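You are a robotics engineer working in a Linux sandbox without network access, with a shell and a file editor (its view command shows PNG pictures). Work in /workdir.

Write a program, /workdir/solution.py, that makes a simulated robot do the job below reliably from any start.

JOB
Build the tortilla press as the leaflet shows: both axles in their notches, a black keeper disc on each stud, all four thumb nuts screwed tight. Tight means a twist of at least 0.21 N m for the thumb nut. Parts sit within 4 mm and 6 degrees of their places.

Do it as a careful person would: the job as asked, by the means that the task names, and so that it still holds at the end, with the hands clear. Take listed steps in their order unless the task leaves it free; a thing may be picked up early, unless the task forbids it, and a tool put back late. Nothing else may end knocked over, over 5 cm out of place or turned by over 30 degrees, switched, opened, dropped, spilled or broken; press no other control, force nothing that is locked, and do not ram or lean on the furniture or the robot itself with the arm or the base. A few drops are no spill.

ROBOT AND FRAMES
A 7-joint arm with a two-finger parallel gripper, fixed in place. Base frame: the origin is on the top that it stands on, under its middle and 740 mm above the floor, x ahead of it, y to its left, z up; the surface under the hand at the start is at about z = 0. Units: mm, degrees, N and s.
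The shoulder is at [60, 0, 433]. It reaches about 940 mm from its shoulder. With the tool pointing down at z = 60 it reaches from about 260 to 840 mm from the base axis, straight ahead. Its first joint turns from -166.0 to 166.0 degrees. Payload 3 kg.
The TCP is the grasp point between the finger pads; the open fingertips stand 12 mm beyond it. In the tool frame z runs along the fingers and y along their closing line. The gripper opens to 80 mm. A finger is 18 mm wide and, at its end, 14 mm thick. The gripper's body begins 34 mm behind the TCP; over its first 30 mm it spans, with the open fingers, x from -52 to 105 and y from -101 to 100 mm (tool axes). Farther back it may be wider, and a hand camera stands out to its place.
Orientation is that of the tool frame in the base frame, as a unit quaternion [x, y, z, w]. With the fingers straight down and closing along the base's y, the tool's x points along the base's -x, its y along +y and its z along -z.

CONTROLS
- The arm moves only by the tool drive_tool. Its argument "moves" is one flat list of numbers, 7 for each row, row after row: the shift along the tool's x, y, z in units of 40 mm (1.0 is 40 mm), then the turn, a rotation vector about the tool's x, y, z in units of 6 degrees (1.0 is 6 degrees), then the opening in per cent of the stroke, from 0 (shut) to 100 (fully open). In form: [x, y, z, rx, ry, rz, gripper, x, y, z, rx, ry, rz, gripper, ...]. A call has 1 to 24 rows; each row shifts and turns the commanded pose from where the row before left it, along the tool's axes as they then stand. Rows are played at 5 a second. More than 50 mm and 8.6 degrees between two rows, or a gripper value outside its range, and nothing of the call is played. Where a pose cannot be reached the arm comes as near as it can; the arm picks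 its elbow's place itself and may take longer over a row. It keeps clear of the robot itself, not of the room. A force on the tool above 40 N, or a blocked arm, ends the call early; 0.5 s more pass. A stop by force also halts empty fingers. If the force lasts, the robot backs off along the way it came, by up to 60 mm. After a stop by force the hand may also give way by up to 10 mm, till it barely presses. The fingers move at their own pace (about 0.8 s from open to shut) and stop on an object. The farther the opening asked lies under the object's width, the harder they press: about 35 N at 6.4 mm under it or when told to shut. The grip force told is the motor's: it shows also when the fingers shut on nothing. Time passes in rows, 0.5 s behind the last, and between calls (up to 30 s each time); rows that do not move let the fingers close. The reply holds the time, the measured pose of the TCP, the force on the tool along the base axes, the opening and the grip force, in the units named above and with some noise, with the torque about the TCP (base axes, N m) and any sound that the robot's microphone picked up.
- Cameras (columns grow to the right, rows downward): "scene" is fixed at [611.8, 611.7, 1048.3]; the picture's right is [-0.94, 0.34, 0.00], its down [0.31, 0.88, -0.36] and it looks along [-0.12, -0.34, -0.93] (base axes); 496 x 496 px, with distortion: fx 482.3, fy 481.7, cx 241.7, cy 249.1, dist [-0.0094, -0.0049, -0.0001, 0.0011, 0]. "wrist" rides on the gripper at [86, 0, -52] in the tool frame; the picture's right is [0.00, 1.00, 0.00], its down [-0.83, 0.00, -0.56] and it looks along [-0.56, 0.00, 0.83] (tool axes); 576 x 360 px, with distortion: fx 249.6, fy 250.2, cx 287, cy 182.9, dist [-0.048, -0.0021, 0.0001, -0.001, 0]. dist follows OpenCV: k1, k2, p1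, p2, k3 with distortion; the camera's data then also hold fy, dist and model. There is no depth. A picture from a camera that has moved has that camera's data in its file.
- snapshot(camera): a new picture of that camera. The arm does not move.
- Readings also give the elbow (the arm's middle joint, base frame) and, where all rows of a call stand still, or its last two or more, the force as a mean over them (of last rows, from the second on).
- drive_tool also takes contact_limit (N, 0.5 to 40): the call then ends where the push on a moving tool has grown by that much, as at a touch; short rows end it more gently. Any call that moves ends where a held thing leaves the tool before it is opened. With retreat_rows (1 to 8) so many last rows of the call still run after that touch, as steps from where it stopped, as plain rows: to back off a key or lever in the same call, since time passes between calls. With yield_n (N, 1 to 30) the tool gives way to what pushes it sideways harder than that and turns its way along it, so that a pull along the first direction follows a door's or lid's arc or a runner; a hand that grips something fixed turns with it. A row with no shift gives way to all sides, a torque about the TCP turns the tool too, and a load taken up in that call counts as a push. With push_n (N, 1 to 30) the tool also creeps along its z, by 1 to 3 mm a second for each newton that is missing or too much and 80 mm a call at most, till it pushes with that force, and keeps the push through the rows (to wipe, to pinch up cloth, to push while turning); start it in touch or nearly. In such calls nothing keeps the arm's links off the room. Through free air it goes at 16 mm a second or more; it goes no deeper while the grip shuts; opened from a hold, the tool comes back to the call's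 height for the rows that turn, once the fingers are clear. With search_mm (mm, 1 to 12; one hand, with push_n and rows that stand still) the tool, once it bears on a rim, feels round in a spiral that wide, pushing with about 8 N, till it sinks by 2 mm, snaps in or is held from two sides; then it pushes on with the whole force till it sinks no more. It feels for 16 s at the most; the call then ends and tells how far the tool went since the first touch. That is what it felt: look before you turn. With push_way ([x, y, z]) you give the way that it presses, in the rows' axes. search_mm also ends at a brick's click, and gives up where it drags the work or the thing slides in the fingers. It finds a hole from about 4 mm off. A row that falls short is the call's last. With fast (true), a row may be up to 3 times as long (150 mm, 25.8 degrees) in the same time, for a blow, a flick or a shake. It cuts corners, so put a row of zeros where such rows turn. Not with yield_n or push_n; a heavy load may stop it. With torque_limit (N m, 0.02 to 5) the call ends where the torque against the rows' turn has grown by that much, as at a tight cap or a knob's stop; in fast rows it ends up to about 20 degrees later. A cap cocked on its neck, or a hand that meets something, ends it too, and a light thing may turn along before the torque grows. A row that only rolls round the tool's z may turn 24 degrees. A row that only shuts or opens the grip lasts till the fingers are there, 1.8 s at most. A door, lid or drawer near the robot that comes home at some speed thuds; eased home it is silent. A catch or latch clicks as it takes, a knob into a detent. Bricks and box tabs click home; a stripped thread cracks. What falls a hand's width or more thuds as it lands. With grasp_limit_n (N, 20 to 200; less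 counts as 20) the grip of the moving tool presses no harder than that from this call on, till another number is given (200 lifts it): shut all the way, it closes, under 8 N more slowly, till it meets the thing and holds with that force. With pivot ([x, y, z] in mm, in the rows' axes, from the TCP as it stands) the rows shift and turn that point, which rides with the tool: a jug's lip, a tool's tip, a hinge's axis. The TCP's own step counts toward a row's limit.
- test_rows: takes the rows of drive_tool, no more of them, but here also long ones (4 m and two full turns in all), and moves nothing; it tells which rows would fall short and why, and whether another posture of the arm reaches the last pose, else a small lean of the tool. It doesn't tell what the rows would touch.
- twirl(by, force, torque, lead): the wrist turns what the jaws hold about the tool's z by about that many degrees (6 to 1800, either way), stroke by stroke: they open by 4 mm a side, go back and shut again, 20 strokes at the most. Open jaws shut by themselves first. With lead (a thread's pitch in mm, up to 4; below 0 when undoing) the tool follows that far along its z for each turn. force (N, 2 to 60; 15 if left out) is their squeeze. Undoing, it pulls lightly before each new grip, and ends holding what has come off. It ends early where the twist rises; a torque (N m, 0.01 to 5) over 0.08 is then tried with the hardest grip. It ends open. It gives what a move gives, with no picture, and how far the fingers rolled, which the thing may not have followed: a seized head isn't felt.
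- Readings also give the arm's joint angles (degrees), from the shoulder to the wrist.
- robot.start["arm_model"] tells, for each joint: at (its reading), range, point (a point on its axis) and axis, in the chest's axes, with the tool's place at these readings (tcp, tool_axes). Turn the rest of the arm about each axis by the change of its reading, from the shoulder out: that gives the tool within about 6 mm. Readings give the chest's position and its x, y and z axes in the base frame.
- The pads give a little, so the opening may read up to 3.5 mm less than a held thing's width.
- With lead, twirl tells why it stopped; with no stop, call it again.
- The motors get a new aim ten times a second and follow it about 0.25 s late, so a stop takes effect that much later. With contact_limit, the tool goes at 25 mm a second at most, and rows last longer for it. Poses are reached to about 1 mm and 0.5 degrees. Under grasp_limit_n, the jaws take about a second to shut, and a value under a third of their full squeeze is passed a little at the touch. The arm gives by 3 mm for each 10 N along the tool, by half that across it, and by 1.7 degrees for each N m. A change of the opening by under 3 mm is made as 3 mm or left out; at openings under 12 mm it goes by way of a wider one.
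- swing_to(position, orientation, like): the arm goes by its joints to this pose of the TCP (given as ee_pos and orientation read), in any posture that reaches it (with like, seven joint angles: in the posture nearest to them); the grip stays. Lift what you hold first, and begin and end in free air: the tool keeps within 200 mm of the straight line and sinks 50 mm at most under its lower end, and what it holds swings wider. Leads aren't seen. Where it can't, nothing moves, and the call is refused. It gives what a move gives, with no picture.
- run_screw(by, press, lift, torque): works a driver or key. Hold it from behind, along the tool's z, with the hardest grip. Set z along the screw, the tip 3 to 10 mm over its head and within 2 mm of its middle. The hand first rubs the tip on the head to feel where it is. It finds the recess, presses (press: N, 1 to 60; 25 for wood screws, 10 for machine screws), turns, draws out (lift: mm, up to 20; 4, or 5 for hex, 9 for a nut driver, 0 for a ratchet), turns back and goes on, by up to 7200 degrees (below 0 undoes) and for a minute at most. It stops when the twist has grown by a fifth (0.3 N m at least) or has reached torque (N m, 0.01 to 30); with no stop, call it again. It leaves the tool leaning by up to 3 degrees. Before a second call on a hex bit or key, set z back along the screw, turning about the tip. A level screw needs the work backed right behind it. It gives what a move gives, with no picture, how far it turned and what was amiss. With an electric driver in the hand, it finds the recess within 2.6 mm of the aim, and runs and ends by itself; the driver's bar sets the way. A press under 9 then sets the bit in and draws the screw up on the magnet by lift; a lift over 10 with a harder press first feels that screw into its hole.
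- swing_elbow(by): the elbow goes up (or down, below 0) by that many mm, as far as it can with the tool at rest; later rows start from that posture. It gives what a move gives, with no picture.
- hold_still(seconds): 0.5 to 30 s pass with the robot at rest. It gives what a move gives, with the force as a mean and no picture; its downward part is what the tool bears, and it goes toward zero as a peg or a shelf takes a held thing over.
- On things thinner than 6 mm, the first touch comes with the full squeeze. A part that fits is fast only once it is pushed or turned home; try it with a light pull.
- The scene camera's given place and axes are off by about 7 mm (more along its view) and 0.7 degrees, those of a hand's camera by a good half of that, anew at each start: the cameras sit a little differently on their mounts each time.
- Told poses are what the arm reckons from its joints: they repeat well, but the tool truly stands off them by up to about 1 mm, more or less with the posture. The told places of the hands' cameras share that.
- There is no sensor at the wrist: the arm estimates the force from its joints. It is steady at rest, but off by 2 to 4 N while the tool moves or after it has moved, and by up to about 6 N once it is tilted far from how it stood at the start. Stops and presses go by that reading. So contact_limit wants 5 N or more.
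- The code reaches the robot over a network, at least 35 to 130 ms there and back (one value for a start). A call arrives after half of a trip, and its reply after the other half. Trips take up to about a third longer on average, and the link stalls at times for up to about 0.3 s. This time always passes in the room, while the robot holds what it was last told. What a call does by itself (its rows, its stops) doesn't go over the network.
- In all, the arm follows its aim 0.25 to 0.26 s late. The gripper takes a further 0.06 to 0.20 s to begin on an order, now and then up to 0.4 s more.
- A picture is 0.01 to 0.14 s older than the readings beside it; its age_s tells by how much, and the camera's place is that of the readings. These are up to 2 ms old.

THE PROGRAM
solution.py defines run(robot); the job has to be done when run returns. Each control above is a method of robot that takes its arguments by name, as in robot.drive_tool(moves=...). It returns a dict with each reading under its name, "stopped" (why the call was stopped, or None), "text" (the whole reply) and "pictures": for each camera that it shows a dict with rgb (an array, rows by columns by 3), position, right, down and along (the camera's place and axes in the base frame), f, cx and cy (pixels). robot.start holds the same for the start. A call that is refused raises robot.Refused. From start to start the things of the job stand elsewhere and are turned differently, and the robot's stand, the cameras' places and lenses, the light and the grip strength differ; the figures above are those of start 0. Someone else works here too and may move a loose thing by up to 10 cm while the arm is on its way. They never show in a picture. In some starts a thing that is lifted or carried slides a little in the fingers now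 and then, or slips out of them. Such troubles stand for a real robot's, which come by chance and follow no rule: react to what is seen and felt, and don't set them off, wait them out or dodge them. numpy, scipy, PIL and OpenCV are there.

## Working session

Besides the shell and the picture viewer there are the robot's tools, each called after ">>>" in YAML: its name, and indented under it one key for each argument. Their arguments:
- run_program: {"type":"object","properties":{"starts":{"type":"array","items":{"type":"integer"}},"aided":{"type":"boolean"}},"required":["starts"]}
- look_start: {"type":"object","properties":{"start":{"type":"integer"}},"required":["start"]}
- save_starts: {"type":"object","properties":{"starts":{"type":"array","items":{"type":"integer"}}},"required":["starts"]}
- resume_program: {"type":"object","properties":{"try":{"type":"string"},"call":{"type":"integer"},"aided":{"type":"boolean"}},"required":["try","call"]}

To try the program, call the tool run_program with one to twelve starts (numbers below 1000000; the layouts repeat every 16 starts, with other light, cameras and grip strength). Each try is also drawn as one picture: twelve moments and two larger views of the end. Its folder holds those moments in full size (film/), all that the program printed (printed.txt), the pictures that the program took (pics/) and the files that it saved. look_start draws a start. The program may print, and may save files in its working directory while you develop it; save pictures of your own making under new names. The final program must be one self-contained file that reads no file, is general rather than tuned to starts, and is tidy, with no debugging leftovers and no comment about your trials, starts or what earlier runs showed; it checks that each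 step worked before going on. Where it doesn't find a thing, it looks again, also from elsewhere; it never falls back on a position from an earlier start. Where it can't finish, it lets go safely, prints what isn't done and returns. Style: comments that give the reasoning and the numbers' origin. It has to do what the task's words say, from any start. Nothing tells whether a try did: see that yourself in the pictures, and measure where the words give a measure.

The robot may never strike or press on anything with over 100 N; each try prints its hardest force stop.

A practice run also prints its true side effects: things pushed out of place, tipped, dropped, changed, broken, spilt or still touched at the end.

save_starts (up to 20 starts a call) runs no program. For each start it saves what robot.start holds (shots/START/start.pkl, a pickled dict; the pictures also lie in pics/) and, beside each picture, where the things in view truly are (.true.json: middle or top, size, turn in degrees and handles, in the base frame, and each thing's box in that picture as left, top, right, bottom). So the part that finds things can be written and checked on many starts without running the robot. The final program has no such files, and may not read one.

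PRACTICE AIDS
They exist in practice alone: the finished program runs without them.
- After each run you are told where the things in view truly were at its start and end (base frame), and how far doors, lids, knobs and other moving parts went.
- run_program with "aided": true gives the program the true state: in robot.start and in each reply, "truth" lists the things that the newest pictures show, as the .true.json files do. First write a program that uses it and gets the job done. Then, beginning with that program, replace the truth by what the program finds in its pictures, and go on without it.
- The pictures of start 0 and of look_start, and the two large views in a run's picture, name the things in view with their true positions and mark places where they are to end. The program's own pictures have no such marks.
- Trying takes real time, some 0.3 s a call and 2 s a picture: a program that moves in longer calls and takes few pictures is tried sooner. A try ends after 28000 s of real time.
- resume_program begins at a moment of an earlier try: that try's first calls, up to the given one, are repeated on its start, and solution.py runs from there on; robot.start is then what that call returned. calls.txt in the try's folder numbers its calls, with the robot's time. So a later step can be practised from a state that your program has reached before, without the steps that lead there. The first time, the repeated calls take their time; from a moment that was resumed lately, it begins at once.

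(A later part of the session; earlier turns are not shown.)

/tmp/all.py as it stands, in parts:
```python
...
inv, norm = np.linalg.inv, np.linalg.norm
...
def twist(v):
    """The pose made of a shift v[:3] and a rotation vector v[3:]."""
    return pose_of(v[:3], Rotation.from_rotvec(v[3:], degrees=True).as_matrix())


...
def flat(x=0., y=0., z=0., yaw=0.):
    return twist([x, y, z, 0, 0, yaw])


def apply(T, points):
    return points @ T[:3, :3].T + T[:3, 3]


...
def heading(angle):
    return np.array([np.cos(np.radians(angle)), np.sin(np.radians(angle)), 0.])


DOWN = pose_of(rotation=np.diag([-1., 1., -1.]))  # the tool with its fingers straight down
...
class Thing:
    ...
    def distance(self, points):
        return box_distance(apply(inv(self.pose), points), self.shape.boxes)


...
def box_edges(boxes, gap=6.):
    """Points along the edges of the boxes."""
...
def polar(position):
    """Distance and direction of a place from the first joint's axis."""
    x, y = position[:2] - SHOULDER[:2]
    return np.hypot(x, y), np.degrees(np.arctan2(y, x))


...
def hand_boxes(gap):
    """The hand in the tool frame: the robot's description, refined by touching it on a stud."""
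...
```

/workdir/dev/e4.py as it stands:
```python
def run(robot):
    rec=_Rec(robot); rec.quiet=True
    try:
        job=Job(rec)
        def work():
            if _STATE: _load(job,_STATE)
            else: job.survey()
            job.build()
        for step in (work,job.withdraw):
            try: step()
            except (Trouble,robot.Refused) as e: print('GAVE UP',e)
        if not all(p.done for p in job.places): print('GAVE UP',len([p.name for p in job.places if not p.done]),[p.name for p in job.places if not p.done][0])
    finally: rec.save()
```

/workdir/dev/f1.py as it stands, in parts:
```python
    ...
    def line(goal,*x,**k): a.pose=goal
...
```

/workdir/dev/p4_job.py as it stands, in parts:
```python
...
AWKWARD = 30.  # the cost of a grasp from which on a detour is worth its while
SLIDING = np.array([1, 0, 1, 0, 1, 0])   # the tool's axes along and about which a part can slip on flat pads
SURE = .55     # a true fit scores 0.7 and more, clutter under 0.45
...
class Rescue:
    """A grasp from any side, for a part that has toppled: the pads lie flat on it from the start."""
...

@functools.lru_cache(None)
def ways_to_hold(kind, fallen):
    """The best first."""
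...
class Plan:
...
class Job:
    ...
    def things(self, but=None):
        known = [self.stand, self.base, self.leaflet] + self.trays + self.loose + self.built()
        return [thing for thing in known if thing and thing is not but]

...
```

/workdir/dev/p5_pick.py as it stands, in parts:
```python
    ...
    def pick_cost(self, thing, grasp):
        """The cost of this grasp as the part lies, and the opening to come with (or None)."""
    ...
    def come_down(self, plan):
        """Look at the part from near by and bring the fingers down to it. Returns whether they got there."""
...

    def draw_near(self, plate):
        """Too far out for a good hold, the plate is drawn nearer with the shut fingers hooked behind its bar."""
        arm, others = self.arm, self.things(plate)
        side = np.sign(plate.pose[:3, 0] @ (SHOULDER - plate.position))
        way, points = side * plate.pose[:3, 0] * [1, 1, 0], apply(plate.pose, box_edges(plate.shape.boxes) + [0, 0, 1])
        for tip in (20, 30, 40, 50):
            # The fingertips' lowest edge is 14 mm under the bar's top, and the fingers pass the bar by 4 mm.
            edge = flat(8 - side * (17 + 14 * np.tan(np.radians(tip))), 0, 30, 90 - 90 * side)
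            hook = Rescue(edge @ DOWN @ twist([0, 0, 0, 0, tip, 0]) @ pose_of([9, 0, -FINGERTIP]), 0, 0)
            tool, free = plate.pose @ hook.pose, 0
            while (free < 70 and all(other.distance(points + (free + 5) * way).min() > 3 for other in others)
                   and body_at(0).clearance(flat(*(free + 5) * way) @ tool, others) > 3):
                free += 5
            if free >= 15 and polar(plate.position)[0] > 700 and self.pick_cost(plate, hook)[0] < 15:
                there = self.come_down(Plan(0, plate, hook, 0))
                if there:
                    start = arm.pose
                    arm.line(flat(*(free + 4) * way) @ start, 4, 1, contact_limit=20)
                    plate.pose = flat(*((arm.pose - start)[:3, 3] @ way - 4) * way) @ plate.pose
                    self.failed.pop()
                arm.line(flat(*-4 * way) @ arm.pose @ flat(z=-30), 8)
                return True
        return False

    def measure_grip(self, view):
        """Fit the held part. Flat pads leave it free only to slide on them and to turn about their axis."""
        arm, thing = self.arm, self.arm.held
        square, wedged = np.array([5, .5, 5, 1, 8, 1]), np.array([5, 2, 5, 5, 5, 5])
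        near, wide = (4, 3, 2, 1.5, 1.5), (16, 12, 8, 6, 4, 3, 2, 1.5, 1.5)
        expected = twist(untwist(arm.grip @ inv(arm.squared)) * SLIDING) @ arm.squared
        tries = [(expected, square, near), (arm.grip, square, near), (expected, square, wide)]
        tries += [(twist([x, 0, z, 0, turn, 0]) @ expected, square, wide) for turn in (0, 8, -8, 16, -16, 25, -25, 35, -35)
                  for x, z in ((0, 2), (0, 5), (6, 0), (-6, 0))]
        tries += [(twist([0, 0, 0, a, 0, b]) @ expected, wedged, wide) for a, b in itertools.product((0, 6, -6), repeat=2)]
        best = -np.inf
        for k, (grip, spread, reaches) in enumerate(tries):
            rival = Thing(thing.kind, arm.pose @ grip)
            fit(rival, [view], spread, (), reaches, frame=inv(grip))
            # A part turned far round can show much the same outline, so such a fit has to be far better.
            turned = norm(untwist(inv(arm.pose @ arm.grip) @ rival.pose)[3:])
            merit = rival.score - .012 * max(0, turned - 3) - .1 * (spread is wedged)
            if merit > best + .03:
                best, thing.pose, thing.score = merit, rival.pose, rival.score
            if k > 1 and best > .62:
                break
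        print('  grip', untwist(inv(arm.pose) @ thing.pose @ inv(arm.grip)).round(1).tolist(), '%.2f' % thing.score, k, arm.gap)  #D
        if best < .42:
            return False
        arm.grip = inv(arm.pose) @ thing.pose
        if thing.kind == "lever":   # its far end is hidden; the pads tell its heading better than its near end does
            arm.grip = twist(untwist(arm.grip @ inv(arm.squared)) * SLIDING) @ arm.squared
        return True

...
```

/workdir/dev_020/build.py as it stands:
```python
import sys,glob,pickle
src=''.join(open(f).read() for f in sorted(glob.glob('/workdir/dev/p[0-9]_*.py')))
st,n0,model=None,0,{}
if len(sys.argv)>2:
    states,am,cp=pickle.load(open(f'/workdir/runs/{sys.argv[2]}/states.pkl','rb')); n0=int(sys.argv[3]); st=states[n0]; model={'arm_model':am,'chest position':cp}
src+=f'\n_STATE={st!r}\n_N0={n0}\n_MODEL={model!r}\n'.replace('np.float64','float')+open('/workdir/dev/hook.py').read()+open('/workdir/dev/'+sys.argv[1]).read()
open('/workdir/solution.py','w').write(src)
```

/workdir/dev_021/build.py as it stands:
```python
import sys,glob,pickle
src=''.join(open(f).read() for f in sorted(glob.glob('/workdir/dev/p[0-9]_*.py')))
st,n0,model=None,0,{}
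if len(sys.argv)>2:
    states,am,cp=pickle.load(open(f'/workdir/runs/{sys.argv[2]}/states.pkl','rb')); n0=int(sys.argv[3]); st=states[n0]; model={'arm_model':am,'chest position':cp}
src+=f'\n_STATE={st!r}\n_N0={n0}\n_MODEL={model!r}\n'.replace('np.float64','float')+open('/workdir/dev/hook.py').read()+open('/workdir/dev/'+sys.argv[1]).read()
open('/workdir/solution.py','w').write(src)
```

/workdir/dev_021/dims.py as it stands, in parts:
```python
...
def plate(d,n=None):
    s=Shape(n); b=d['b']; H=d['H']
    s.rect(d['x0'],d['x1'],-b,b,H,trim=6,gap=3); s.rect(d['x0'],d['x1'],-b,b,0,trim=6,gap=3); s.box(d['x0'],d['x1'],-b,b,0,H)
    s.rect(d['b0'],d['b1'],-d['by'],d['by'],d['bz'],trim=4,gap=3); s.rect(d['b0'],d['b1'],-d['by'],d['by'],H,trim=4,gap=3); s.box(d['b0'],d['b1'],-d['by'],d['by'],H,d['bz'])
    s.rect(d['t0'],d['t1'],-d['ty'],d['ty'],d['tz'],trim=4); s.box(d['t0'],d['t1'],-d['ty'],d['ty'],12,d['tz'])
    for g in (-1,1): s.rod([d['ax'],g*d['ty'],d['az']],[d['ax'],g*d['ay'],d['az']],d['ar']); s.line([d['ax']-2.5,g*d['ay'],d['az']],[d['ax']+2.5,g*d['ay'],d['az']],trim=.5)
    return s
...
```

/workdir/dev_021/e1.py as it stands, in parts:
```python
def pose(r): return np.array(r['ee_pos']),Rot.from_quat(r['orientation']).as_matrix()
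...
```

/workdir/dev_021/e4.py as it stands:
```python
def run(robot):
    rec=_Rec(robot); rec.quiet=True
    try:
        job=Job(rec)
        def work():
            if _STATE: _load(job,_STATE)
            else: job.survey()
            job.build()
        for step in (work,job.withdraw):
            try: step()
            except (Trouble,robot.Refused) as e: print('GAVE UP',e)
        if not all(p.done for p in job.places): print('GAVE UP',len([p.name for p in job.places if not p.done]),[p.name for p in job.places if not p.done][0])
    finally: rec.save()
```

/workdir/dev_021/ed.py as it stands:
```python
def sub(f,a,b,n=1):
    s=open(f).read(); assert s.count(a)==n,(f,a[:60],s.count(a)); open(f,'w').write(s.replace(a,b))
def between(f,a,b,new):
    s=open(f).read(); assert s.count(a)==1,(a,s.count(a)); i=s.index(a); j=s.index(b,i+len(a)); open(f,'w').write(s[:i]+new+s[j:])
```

>>> resume_program:
  try: "021_start46"
  call: 51

```text
start 46: the program ran to its end; ended at 158 s after 14 calls; force stops 0; side effects: none; picture: runs/022_start46/film.png
truly, at the start (base frame, mm): press base middle [627.0, -187.0, 59.0], turned -135.0 degrees; hinge yoke middle [717.0, -500.0, 17.0], turned -133.0 degrees; top plate middle [826.0, -382.0, 26.0], turned 137.0 degrees; lever post middle [306.0, -107.0, 36.0], turned 28.0 degrees; lever post middle [270.0, -34.0, 36.0], turned -135.0 degrees; press lever middle [274.0, 112.0, 15.0], turned -135.0 degrees; keeper disc middle [589.0, -5.0, 5.0], turned 168.0 degrees; keeper disc middle [344.0, -2.0, 9.0], turned 135.0 degrees; keeper disc middle [435.0, -147.0, 5.0], turned 89.0 degrees; keeper disc middle [409.0, 22.0, 9.0], turned -177.0 degrees; thumb nut middle [388.0, -202.0, 8.0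], turned 19.0 degrees; thumb nut middle [486.0, 40.0, 12.0], turned -54.0 degrees; thumb nut middle [508.0, 150.0, 8.0], turned -120.0 degrees; thumb nut middle [319.0, 72.0, 12.0], turned 135.0 degrees; tortilla press leaflet middle [365.0, -434.0, 133.0], turned 132.0 degrees; small parts tray middle [344.0, 40.0, 5.0], turned 135.0 degrees
truly, at the end (base frame, mm): press base middle [627.0, -187.0, 59.0], turned -135.0 degrees; hinge yoke middle [701.0, -113.0, 49.0], turned -135.0 degrees; top plate middle [820.0, -378.0, 26.0], turned 138.0 degrees; lever post middle [306.0, -107.0, 36.0], turned 28.0 degrees; lever post middle [270.0, -34.0, 36.0], turned -135.0 degrees; press lever middle [274.0, 112.0, 15.0], turned -135.0 degrees; keeper disc middle [589.0, -5.0, 5.0], turned 168.0 degrees; keeper disc middle [344.0, -2.0, 9.0], turned 135.0 degrees; keeper disc middle [435.0, -147.0, 5.0], turned 89.0 degrees; keeper disc middle [409.0, 22.0, 9.0], turned -177.0 degrees; thumb nut middle [388.0, -202.0, 8.0], turned 19.0 degrees; thumb nut middle [486.0, 40.0, 12.0], turned -54.0 degrees; thumb nut middle [508.0, 150.0, 8.0], turned -120.0 degrees; thumb nut middle [319.0, 72.0, 12.0], turned 135.0 degrees; large parts tray middle [795.0, -415.0, 5.0], turned 137.0 degrees; tortilla press leaflet middle [365.0, -434.0, 133.0], turned 132.0 degrees
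True (np.float64(783.978953169273), np.float64(-26.327614135467382))
[ 757.9 -344.6   37.8] [2.5, -0.8, 1.9]
[-15.3   7.4   0. ] [4.7, -3.3, 9.8] None
moved 2.4223799521205445 [ 2.3  0.8 -0.2  0.   0.   0.2] 0.8741414875343994
True (np.float64(781.2578415945742), np.float64(-26.287225456625627))
[ 758.1 -344.3   37.9] [-0.1, -1.8, 1.7]
[-13.9   6.9   0. ] [7.0, -3.9, 14.1] None
moved 4.1453750516313805 [ 4.2  0.4 -0.2  0.   0.   0.7] 0.8824127022610154
```

```bash
cd /workdir/dev; python - <<'E'
from ed import *
f='p5_pick.py'
between(f,"    def draw_near(self, plate):","    def measure_grip(",'''    def draw_near(self, plate):
        """Far out, the hand comes at the bar too slanted to pinch it; but it can hook it and draw the plate nearer."""
        arm, others, inward = self.arm, self.things(plate), -heading(polar(plate.position)[1])
        way = inward + plate.pose[:3, 0] * np.sign(plate.pose[:3, 0] @ inward) * [1, 1, 0]
        way, points, free = way / norm(way), apply(plate.pose, box_edges(plate.shape.boxes) + [0, 0, 1]), 0
        while free < 70 and all(other.distance(points + (free + 2) * way).min() > 2 for other in others):
            free += 2
        if free < 15 or polar(plate.position)[0] < 700:
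            return False
        plans = [Plan(hook.cost + self.pick_cost(plate, hook)[0], plate, hook, HOOK_GAP) for hook in hooks()]
        plan = min(plans, key=lambda plan: plan.cost)
        if plan.cost == np.inf:
            return False
        if self.come_down(plan):
            start = arm.pose
            arm.line(flat(*(free + 2) * way) @ start, 4, 1, contact_limit=15)
            plate.pose = flat(*((arm.pose - start)[:3, 3] @ way - 3) * way) @ plate.pose
            self.failed.pop()
        arm.line(flat(*-2 * way) @ arm.pose @ flat(z=-30), 8)
        return True

''')
f='p4_job.py'
sub(f,'''@functools.lru_cache(None)
def ways_to_hold(''','''def hooks():
    """The fingers astride the plate's bar, slanted, and so deep that the lower one just meets the plate."""
    fingers = box_edges(hand_boxes(HOOK_GAP)[[0, 2]])
    for y, yaw, tip, slant in itertools.product((-24, -12, 0, 12, 24), (90, -90), range(-40, 41, 10), range(-30, 31, 5)):
        tool = flat(8, y, 33, yaw) @ DOWN @ twist([0, 0, 0, 0, tip, 0]) @ twist([0, 0, 0, slant, 0, 0])
        back = (apply(tool, fingers)[:, 2].min() - 19.5) / tool[2, 2]
        yield Rescue(tool @ flat(z=-back), HOOK_GAP - 10, abs(y) / 2.5 + abs(tip) / 4 + abs(slant) / 2)


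@functools.lru_cache(None)
def ways_to_hold(''')
sub(f,'''SLIDING = ''','''HOOK_GAP = 38  # the bar takes up 32 mm between fingers slanted by 25 degrees
SLIDING = ''')
E
python f1.py 2 14 3 | cut -c1-80 & python f1.py 5 9 11 6 8 | cut -c1-110; wait
```

```text
2 | yoke8L hook32 plate8t10s10 post3 post4 lever10 disc4 disc4 disc3 disc3 nut6 
14 | yoke7L hook27 plate6s10 post4 post10t20 lever8t30 disc5 disc5 disc3 disc8t1
3 | yoke8L hook27 plate8t10s10 post6t10 post3 lever9t30 disc4 disc4 disc2 disc22
5 | yoke8L hook36 plate5s10 post3 post7t10 lever10 disc4 disc4 disc3 disc8t10 nut6 nut6 nut6 nut7 24s
9 | yoke13t20L hook18 plate3s5 post3 post4 lever10 disc4 disc4 disc2 disc21(c1) nut6 nut6 nut8 nut12 24s
  early disc [407.0, 241.0, 0.0] inf
11 disc20(c2)t10 ->[166, 479] | yoke16t10s-10 hook28 plate5s10 post7L post9s-10 lever2 disc4 disc4 disc2 disc2
6 | yoke8L hook31 plate3s5 post3 post12L lever9t30 disc4 disc4 disc2 disc3 nut6 nut6 nut6 nut27t40 27s
8 | yoke12t10L hook22 plate1 post4 post8t10 lever9 disc5 disc5 disc3 disc3 nut6 nut6 nut6 nut8 21s
```

```bash
cd /workdir; ls; ls dev; ls runs | tail -20; wc -l dev/p*.py dev/e4.py dev/hook.py dev/build.py
```

```text
dev
dev_020
dev_021
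pics
runs
shots
solution.py
start0
build.py
common.py
dbg.py
dims.pkl
dims.py
e1.py
e2.py
e3.py
e4.py
e5.py
e6.py
e7.py
ed.py
f1.py
f2.py
fake.py
g1.py
g2.py
g3.py
g4.py
g5.py
g6.py
grips_020_start16.pkl
grips_020_start19.pkl
grips_020_start20.pkl
grips_020_start22.pkl
grips_020_start23.pkl
grips_020_start24.pkl
grips_020_start25.pkl
grips_020_start26.pkl
grips_020_start27.pkl
grips_020_start28.pkl
grips_020_start29.pkl
grips_020_start30.pkl
grips_021_start34.pkl
grips_021_start39.pkl
grips_021_start42.pkl
grips_021_start43.pkl
grips_021_start44.pkl
grips_021_start45.pkl
grips_021_start47.pkl
h1.py
h2.py
h3.py
hook.py
k0.py
k1.py
k2.py
k3.py
k4.py
k5.py
lay.py
m1.py
old_p5.txt
p1_shapes.py
p2_vision.py
p3_arm.py
p4_job.py
p5_pick.py
r1.py
replay.py
s1.py
s2.py
s20.py
s21.py
s22.py
s23.py
s3.py
s4.py
s5.py
sheet.py
t1.py
t2.py
t3.py
t4.py
u1.py
u2.py
v0.py
v1.py
020_start24
020_start25
020_start26
020_start27
020_start28
020_start29
020_start30
021_start33
021_start34
021_start36
021_start37
021_start38
021_start39
021_start42
021_start43
021_start44
021_start45
021_start46
021_start47
022_start46
   357 dev/p1_shapes.py
   390 dev/p2_vision.py
   340 dev/p3_arm.py
   361 dev/p4_job.py
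   543 dev/p5_pick.py
    13 dev/e4.py
    43 dev/hook.py
     7 dev/build.py
  2054 total
```

```bash
cd /workdir/dev; cat p1_shapes.py
```

```text
"""Build the tortilla press in the leaflet's order: yoke, top plate, posts, lever, discs, nuts.

Every part is found by matching a wire model of it to the pictures. The wrist camera's mount is
calibrated on the press base first. Grasps are chosen by their clearance from all that is known.
A held part is measured again in the fingers, against the base, just before it is set down.

Units are mm, degrees and N. A pose is a 4 x 4 matrix.
"""
import contextlib
import copy
import functools
import itertools

import cv2
import numpy as np
from scipy.spatial import cKDTree
from scipy.spatial.transform import Rotation

inv, norm = np.linalg.inv, np.linalg.norm


# ---------------------------------------------------------------------------------------- poses

def pose_of(position=(0, 0, 0), rotation=np.eye(3)):
    T = np.eye(4)
    T[:3, :3], T[:3, 3] = rotation, position
    return T


def twist(v):
    """The pose made of a shift v[:3] and a rotation vector v[3:]."""
    return pose_of(v[:3], Rotation.from_rotvec(v[3:], degrees=True).as_matrix())


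def untwist(T):
    return np.r_[T[:3, 3], Rotation.from_matrix(T[:3, :3]).as_rotvec(degrees=True)]


def flat(x=0., y=0., z=0., yaw=0.):
    return twist([x, y, z, 0, 0, yaw])


def apply(T, points):
    return points @ T[:3, :3].T + T[:3, 3]


def raised(T, dz):
    return flat(z=dz) @ T


def wrap(angle):
    return (angle + 180) % 360 - 180


def yaw_of(T):
    """Heading of a pose's y axis, so that it serves for parts and for the downward tool alike."""
    return np.degrees(np.arctan2(-T[0, 1], T[1, 1]))


def tilt_of(T):
    return np.degrees(np.arccos(min(1., abs(T[2, 2]))))


def heading(angle):
    return np.array([np.cos(np.radians(angle)), np.sin(np.radians(angle)), 0.])


DOWN = pose_of(rotation=np.diag([-1., 1., -1.]))  # the tool with its fingers straight down


# --------------------------------------------------------------------------------------- models

class Shape:
    """A thing in its own frame (z = 0 at its foot): points along its edges, and solid boxes."""

    def __init__(self):
        self.point, self.tangent = np.zeros((0, 3)), np.zeros((0, 3))
        self.edge = np.zeros(0, int)
        self.groove = np.zeros(0, bool)   # a thin dark line, not a step in colour
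        self.search = np.zeros(0, bool)   # level, and seen from any side: used to find the thing
        self.weight, self.radius = np.zeros(0), np.zeros(0)
        self.outward = np.zeros((0, 3))   # at a rounded edge, from the middle of the rounding
        self.boxes = np.zeros((0, 2, 3))
        self.drum = None                  # radius and height of a round part
        self.sheet = False                # its boxes only stand in for it, and hide none of its edges
        self.dim = .01                    # about how much of a rounded edge may be lost in the shade
        self.face = np.zeros((0, 3))      # points at which its colour is read

    def add(self, point, tangent, groove=False, search=False, weight=1., radius=0.):
        n = len(point)
        self.point, self.tangent = np.r_[self.point, point], np.r_[self.tangent, tangent]
        self.edge = np.r_[self.edge, [len(self.edge)] * n]
        self.groove, self.search = np.r_[self.groove, [groove] * n], np.r_[self.search, [search] * n]
        self.weight, self.radius = np.r_[self.weight, [weight] * n], np.r_[self.radius, [radius] * n]
        self.outward = np.r_[self.outward, np.zeros((n, 3))]

    def line(self, a, b, trim=2., gap=2., **kind):
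        """Corners are rounded, so a line is trimmed at both ends."""
        a, b = np.array(a, float), np.array(b, float)
        length = norm(b - a)
        along = np.linspace(trim, length - trim, max(2, int((length - 2 * trim) / gap) + 1))
        self.add(a + along[:, None] * (b - a) / length, np.tile((b - a) / length, (len(along), 1)), **kind)

    def path(self, corners, z, **kind):
        for a, b in zip(corners, corners[1:]):
            self.line([*a, z], [*b, z], **kind)

    def rect(self, x0, x1, y0, y1, z, **kind):
        self.path([(x0, y0), (x1, y0), (x1, y1), (x0, y1), (x0, y0)], z, **kind)

    def ring(self, x, y, z, r, gap=1.2, **kind):
        a = np.linspace(0, 2 * np.pi, int(2 * np.pi * r / gap), endpoint=False)
        self.add(np.c_[x + r * np.cos(a), y + r * np.sin(a), 0 * a + z],
                 np.c_[-np.sin(a), np.cos(a), 0 * a], **kind)

    def rod(self, a, b, r, **kind):
        """A rod's two edges lie where the view grazes it; see outline()."""
        self.line(a, b, radius=r, **kind)
        self.line(a, b, radius=-r, **kind)
        across = r * (np.array(a) == b)
        self.box(*np.c_[np.minimum(a, b) - .7 * across, np.maximum(a, b) + .7 * across].ravel())

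    def box(self, x0, x1, y0, y1, z0, z1):
        corners = np.sort([[x0, y0, z0], [x1, y1, z1]], axis=0)
        self.boxes = np.r_[self.boxes, corners[None]]

    def block(self, x0, x1, y0, y1, z0, z1, r, foot=True, gap=3.):
        """A box whose edges are rounded by r."""
        self.box(x0, x1, y0, y1, z0, z1)
        for z, up in ((z1, 1), (z0, -1))[:1 + foot]:
            corners = [(x0 + r, y0 + r), (x1 - r, y0 + r), (x1 - r, y1 - r), (x0 + r, y1 - r)]
            for a, b in zip(corners, corners[1:] + corners):
                first = len(self.point)
                short = norm(np.subtract(a, b)) < 30   # few points would fix the length too weakly
                self.line([*a, z - up * r], [*b, z - up * r], 1, 1 if short else gap, search=up > 0, radius=r)
                self.outward[first:] = (np.cross(self.tangent[-1], [0, 0, 1]) + [0, 0, up]) / np.sqrt(2)

    def join(self, other, T):
        """Take in another shape that stands square to this one, at the pose T."""
        self.edge = np.r_[self.edge, other.edge + len(self.edge)]
        self.point = np.r_[self.point, apply(T, other.point)]
        self.tangent = np.r_[self.tangent, other.tangent @ T[:3, :3].T]
        self.outward = np.r_[self.outward, other.outward @ T[:3, :3].T]
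        self.boxes = np.r_[self.boxes, np.sort(apply(T, other.boxes), axis=1)]
        for name in ("groove", "search", "weight", "radius"):
            setattr(self, name, np.r_[getattr(self, name), getattr(other, name)])

    def outline(self, eye, lost=0.):
        """The edge points as seen from the eye, and which of them are mere changes of shade."""
        side = np.cross(self.tangent, self.point - eye)
        side /= norm(side, axis=1)[:, None] + 1e-9
        facing = (side * self.outward).sum(1)
        side[facing < 0] *= -1
        soft = self.outward.any(1) & (abs(facing) < .66)  # the view doesn't graze the rounding
        side[soft] = self.outward[soft]
        return self.point + side * (self.radius - lost * self.outward.any(1))[:, None], soft

    def shows(self, eye):
        """Which edge points are sharp and not hidden by the thing itself."""
        points, soft = self.outline(eye)
        if not self.drum:
            return ~soft & (self.sheet | ~blocked(points, eye, self.boxes, -.9))
        radius, height = self.drum
        facing = (((eye - points) * points)[:, :2].sum(1) > 0) & (norm(points[:, :2], axis=1) > radius / 2)
        return ~soft & (facing | ((points[:, 2] > height / 2) == (eye[2] > height / 2)))


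# All sizes were measured by fitting these models to close pictures of the parts.
BASE_TOP = 36.
TALL_STUDS = [(104., -44.), (104., 44.)]      # up to z = 117, in the posts' pockets
SHORT_STUDS = [(-104., -66.), (-104., 66.)]   # up to z = 83, for the yoke
STUD_TOP = {**dict.fromkeys(TALL_STUDS, 117.), **dict.fromkeys(SHORT_STUDS, 83.)}
TRAY_FLOOR = 4.


def base_shape():
    s = Shape()
    s.block(-128, 128, -90, 90, 0, BASE_TOP, 1, foot=False, gap=4)
    for r in (71.7, 50.8):
        s.ring(0, 0, BASE_TOP, r, gap=4, groove=True, search=True)
    for side in (-1, 1):
        s.rect(87.4, 120.6, side * 13.4, side * 60.6, BASE_TOP, trim=3, gap=3, search=True)
    for (x, y), top in STUD_TOP.items():
        s.rod([x, y, BASE_TOP], [x, y, top], 3.8, trim=3, gap=3)
        s.ring(x, y, top, 3.)
    s.face = np.array([[x, y, BASE_TOP] for x in (-120, -90, 0, 84) for y in (-85, 85)])
    return s


def yoke_shape():
    s = Shape()
    for side in (-1, 1):
        inner, outer, notch = side * 31.2, side * 83.8, side * 55
        s.path([(4.5, inner), (18, inner), (18, outer), (-18, outer), (-18, inner), (-4.5, inner)],
               26, trim=1.5, search=True)
        s.path([(-4.5, inner), (-4.5, notch), (4.5, notch), (4.5, inner)], 26, trim=1.5, search=True)
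        s.ring(0, side * 66, 26, 4.5, search=True, weight=2.)
        s.ring(0, side * 66, 0, 4.5)
        s.line([side * 18, -31, 8], [side * 18, 31, 8], gap=3)
        for x, (y, z) in itertools.product((-17.7, 17.7), ((inner, 8), (outer, 0))):
            s.line([x, y, z], [x, y, 26], gap=4, weight=.5)
        s.box(-18, 18, inner, outer, 0, 26)
    s.rect(-18, 18, -84, 84, 0, trim=3, gap=4, weight=.5)
    s.box(-18, 18, -84, 84, 0, 8)
    s.face = np.array([[x, y, 26.] for x in (-11, 11) for y in (-76, -50, 50, 76)])
    return s


def plate_shape():
    s = Shape()
    s.block(-62, 98, -80, 80, 0, 20, 2, gap=4)
    s.block(-5, 21, -72, 72, 20, 44, 3)      # the pressure bar
    s.block(-98, -42, -30, 30, 12, 30, 2, foot=False)   # the hinge tab
    for side in (-1, 1):
        s.rod([-86, side * 30, 22], [-86, side * 53, 22], 3., weight=.5)
    s.face = np.array([[x, y, 20.] for x in (50, 85) for y in (-60, -20, 20, 60)])
    return s


def post_shape():
    s = Shape()
    s.path([(4.5, -22.8), (15.9, -22.8), (15.9, 22.8), (-15.9, 22.8), (-15.9, -22.8), (-4.5, -22.8)],
           64, search=True)
    s.path([(-4.5, -23), (-4.5, -3.8), (4.5, -3.8), (4.5, -23)], 64, trim=1.5, search=True, weight=1.5)
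    s.ring(0, 7, 64, 4.5, search=True, weight=2.)
    s.ring(0, 7, 0, 4.5, weight=2.)
    s.rect(-15.9, 15.9, -22.8, 22.8, 0, trim=3, gap=3, weight=.5)
    for x, y in itertools.product((-15.5, 15.5), (-22.5, 22.5)):
        s.line([x, y, 0], [x, y, 64], gap=4, weight=.7)
    s.box(-16, 16, -23, 23, 0, 64)
    s.face = np.array([[x, y, 64.] for x in (-10, 10) for y in (-15, 0, 15)])
    return s


def lever_shape():
    s = Shape()
    s.block(-108, 108, -12.5, 12.5, 0, 22, 3)
    for side in (-1, 1):
        s.rod([96, side * 12.5, 11], [96, side * 31.8, 11], 3.9, gap=1, weight=.5)
        a = np.radians(np.arange(30, 151, 15))   # the axle's ends tell how far off the lever is
        s.add(np.c_[96 + 3.9 * np.cos(a), 0 * a + side * 31.8, 11 + 3.9 * np.sin(a)], np.c_[-np.sin(a), 0 * a, np.cos(a)])
    s.face, s.dim = np.array([[x, 0, 22.] for x in range(-90, 91, 20)]), .5
    return s


def round_shape(radius, height, bore, r):
    """A drum whose rims are rounded by r."""
    s = Shape()
    for z, up in ((height, 1), (0, -1)):
        first = len(s.point)
        s.ring(0, 0, z - up * r, radius - r, gap=2, search=up > 0, radius=r, weight=1. if r or up > 0 else .5)
        if r:
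            s.outward[first:] = (np.cross(s.tangent[first:], [0, 0, 1]) + [0, 0, up]) / np.sqrt(2)
        s.ring(0, 0, z, bore, search=up > 0, weight=1. if r else 1.5)
    for a in (15, 45, 75):  # three boxes inside the circle
        x, y = radius * heading(a)[:2]
        s.box(-x, x, -y, y, 0, height)
    s.drum = radius, height
    s.face = np.array([.65 * radius * heading(a) + [0, 0, height] for a in range(0, 360, 30)])
    return s


def leaflet_shape():
    """A sheet 420 wide that leans back by 30 degrees; as a solid, a flight of low steps."""
    s = Shape()
    s.line([-210, -96, 0], [210, -96, 0], gap=8, search=True)
    s.line([-210, 54, 265], [210, 54, 265], gap=8, search=True)
    for x in (-210, 210):
        s.line([x, -96, 0], [x, 54, 265], gap=6)
    for z in np.arange(0, 265, 265 / 20):
        s.box(-210, 210, -93 + z * 150 / 265, 96 - z * 36 / 265, z, z + 265 / 20)
    s.face = np.array([[x, -96 + z * 150 / 265, z] for x in range(-200, 201, 50) for z in (10, 90, 170, 255)])
    s.sheet = True
    return s


def tray_shape():
    """Only the rim is a solid: the floor is what the fingers are meant to come down to."""
    s = Shape()
    s.rect(-150, 150, -160, 160, 7, trim=18, gap=6, search=True)
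    for side in (-1, 1):
        s.box(side * 145, side * 150, -160, 160, -10, 9)
        s.box(-150, 150, side * 155, side * 160, -10, 9)
    s.face = np.array([[x, y, 7.] for x in (-130, -45, 45, 130) for y in (-140, -50, 50, 140)])
    return s


def stand_shape():
    """The robot's own plate, which overhangs the table, with its foot and the pole on it."""
    s = Shape()
    s.box(-205, 162, -155, 217, 68, 100)
    s.box(-130, 130, -130, 130, 0, 68)
    s.box(-100, 150, -100, 100, 100, 330)
    s.box(-195, -105, 120, 210, 100, 900)
    return s


SHAPES = {"base": base_shape(), "yoke": yoke_shape(), "plate": plate_shape(), "post": post_shape(),
          "lever": lever_shape(), "disc": round_shape(19.9, 9., 5., 1.), "nut": round_shape(14.5, 15., 4.2, 0.),
          "leaflet": leaflet_shape(), "tray": tray_shape(), "stand": stand_shape()}


# The turns by which a part can come to lie on another face, upright first. Discs, nuts and lever are alike on top and below.
FACES = [twist([0, 0, 0, *turn]) for turn in ((0, 0, 0), (0, 90, 0), (0, -90, 0), (0, 180, 0), (90, 0, 0), (-90, 0, 0))]
RESTS = {"post": FACES, "yoke": FACES[:4], "plate": FACES[:1], "lever": FACES[:1], "disc": FACES[:2], "nut": FACES[:2]}
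SIGHTS = Rotation.random(200, random_state=0).apply([0, 0, 1.]).astype(np.float32)   # directions from all round


class Thing:
    def __init__(self, kind, pose, score=1.):
        self.kind, self.shape, self.pose, self.score = kind, SHAPES[kind], pose, score
        self.shown = 0.       # how many edge points the score rests on
        self.witnesses = []   # if it does not stand upright and level: the pictures that tell how it lies

    @property
    def position(self):
        return self.pose[:3, 3]

    def corners(self):
        """The corners of its boxes in the room, eight a box."""
        pick = np.array(list(itertools.product((0, 1), repeat=3)))
        return apply(self.pose, self.shape.boxes[:, pick, np.arange(3)])

    def distance(self, points):
        return box_distance(apply(inv(self.pose), points), self.shape.boxes)


def middle_of(shape):
    return (shape.boxes[:, 0].min(0) + shape.boxes[:, 1].max(0)) / 2


def box_edges(boxes, gap=6.):
    """Points along the edges of the boxes."""
    points = []
    for box in boxes:
        for axis in range(3):
            ticks = [box[:, k] for k in range(3)]
            ticks[axis] = np.linspace(*box[:, axis], int((box[1, axis] - box[0, axis]) / gap) + 2)
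            points += itertools.product(*ticks)
    return np.unique(points, axis=0)


def box_distance(points, boxes):
    """Each point's distance from the nearest of the boxes; below zero inside."""
    out = np.maximum(boxes[:, None, 0] - points, points - boxes[:, None, 1])
    return (norm(np.maximum(out, 0), axis=2) + np.minimum(out.max(2), 0)).min(0)


def blocked(points, eye, boxes, margin):
    """Whether any of the boxes, grown by the margin, lies between each point and the eye."""
    ray = eye - points
    ray = np.where(abs(ray) < 1e-6, 1e-6, ray)
    a, b = (boxes[:, None, 0] - margin - points) / ray, (boxes[:, None, 1] + margin - points) / ray
    enter, leave = np.minimum(a, b).max(2), np.maximum(a, b).min(2)
    return ((leave > np.maximum(enter, 0)) & (enter < 1)).any(0)
```

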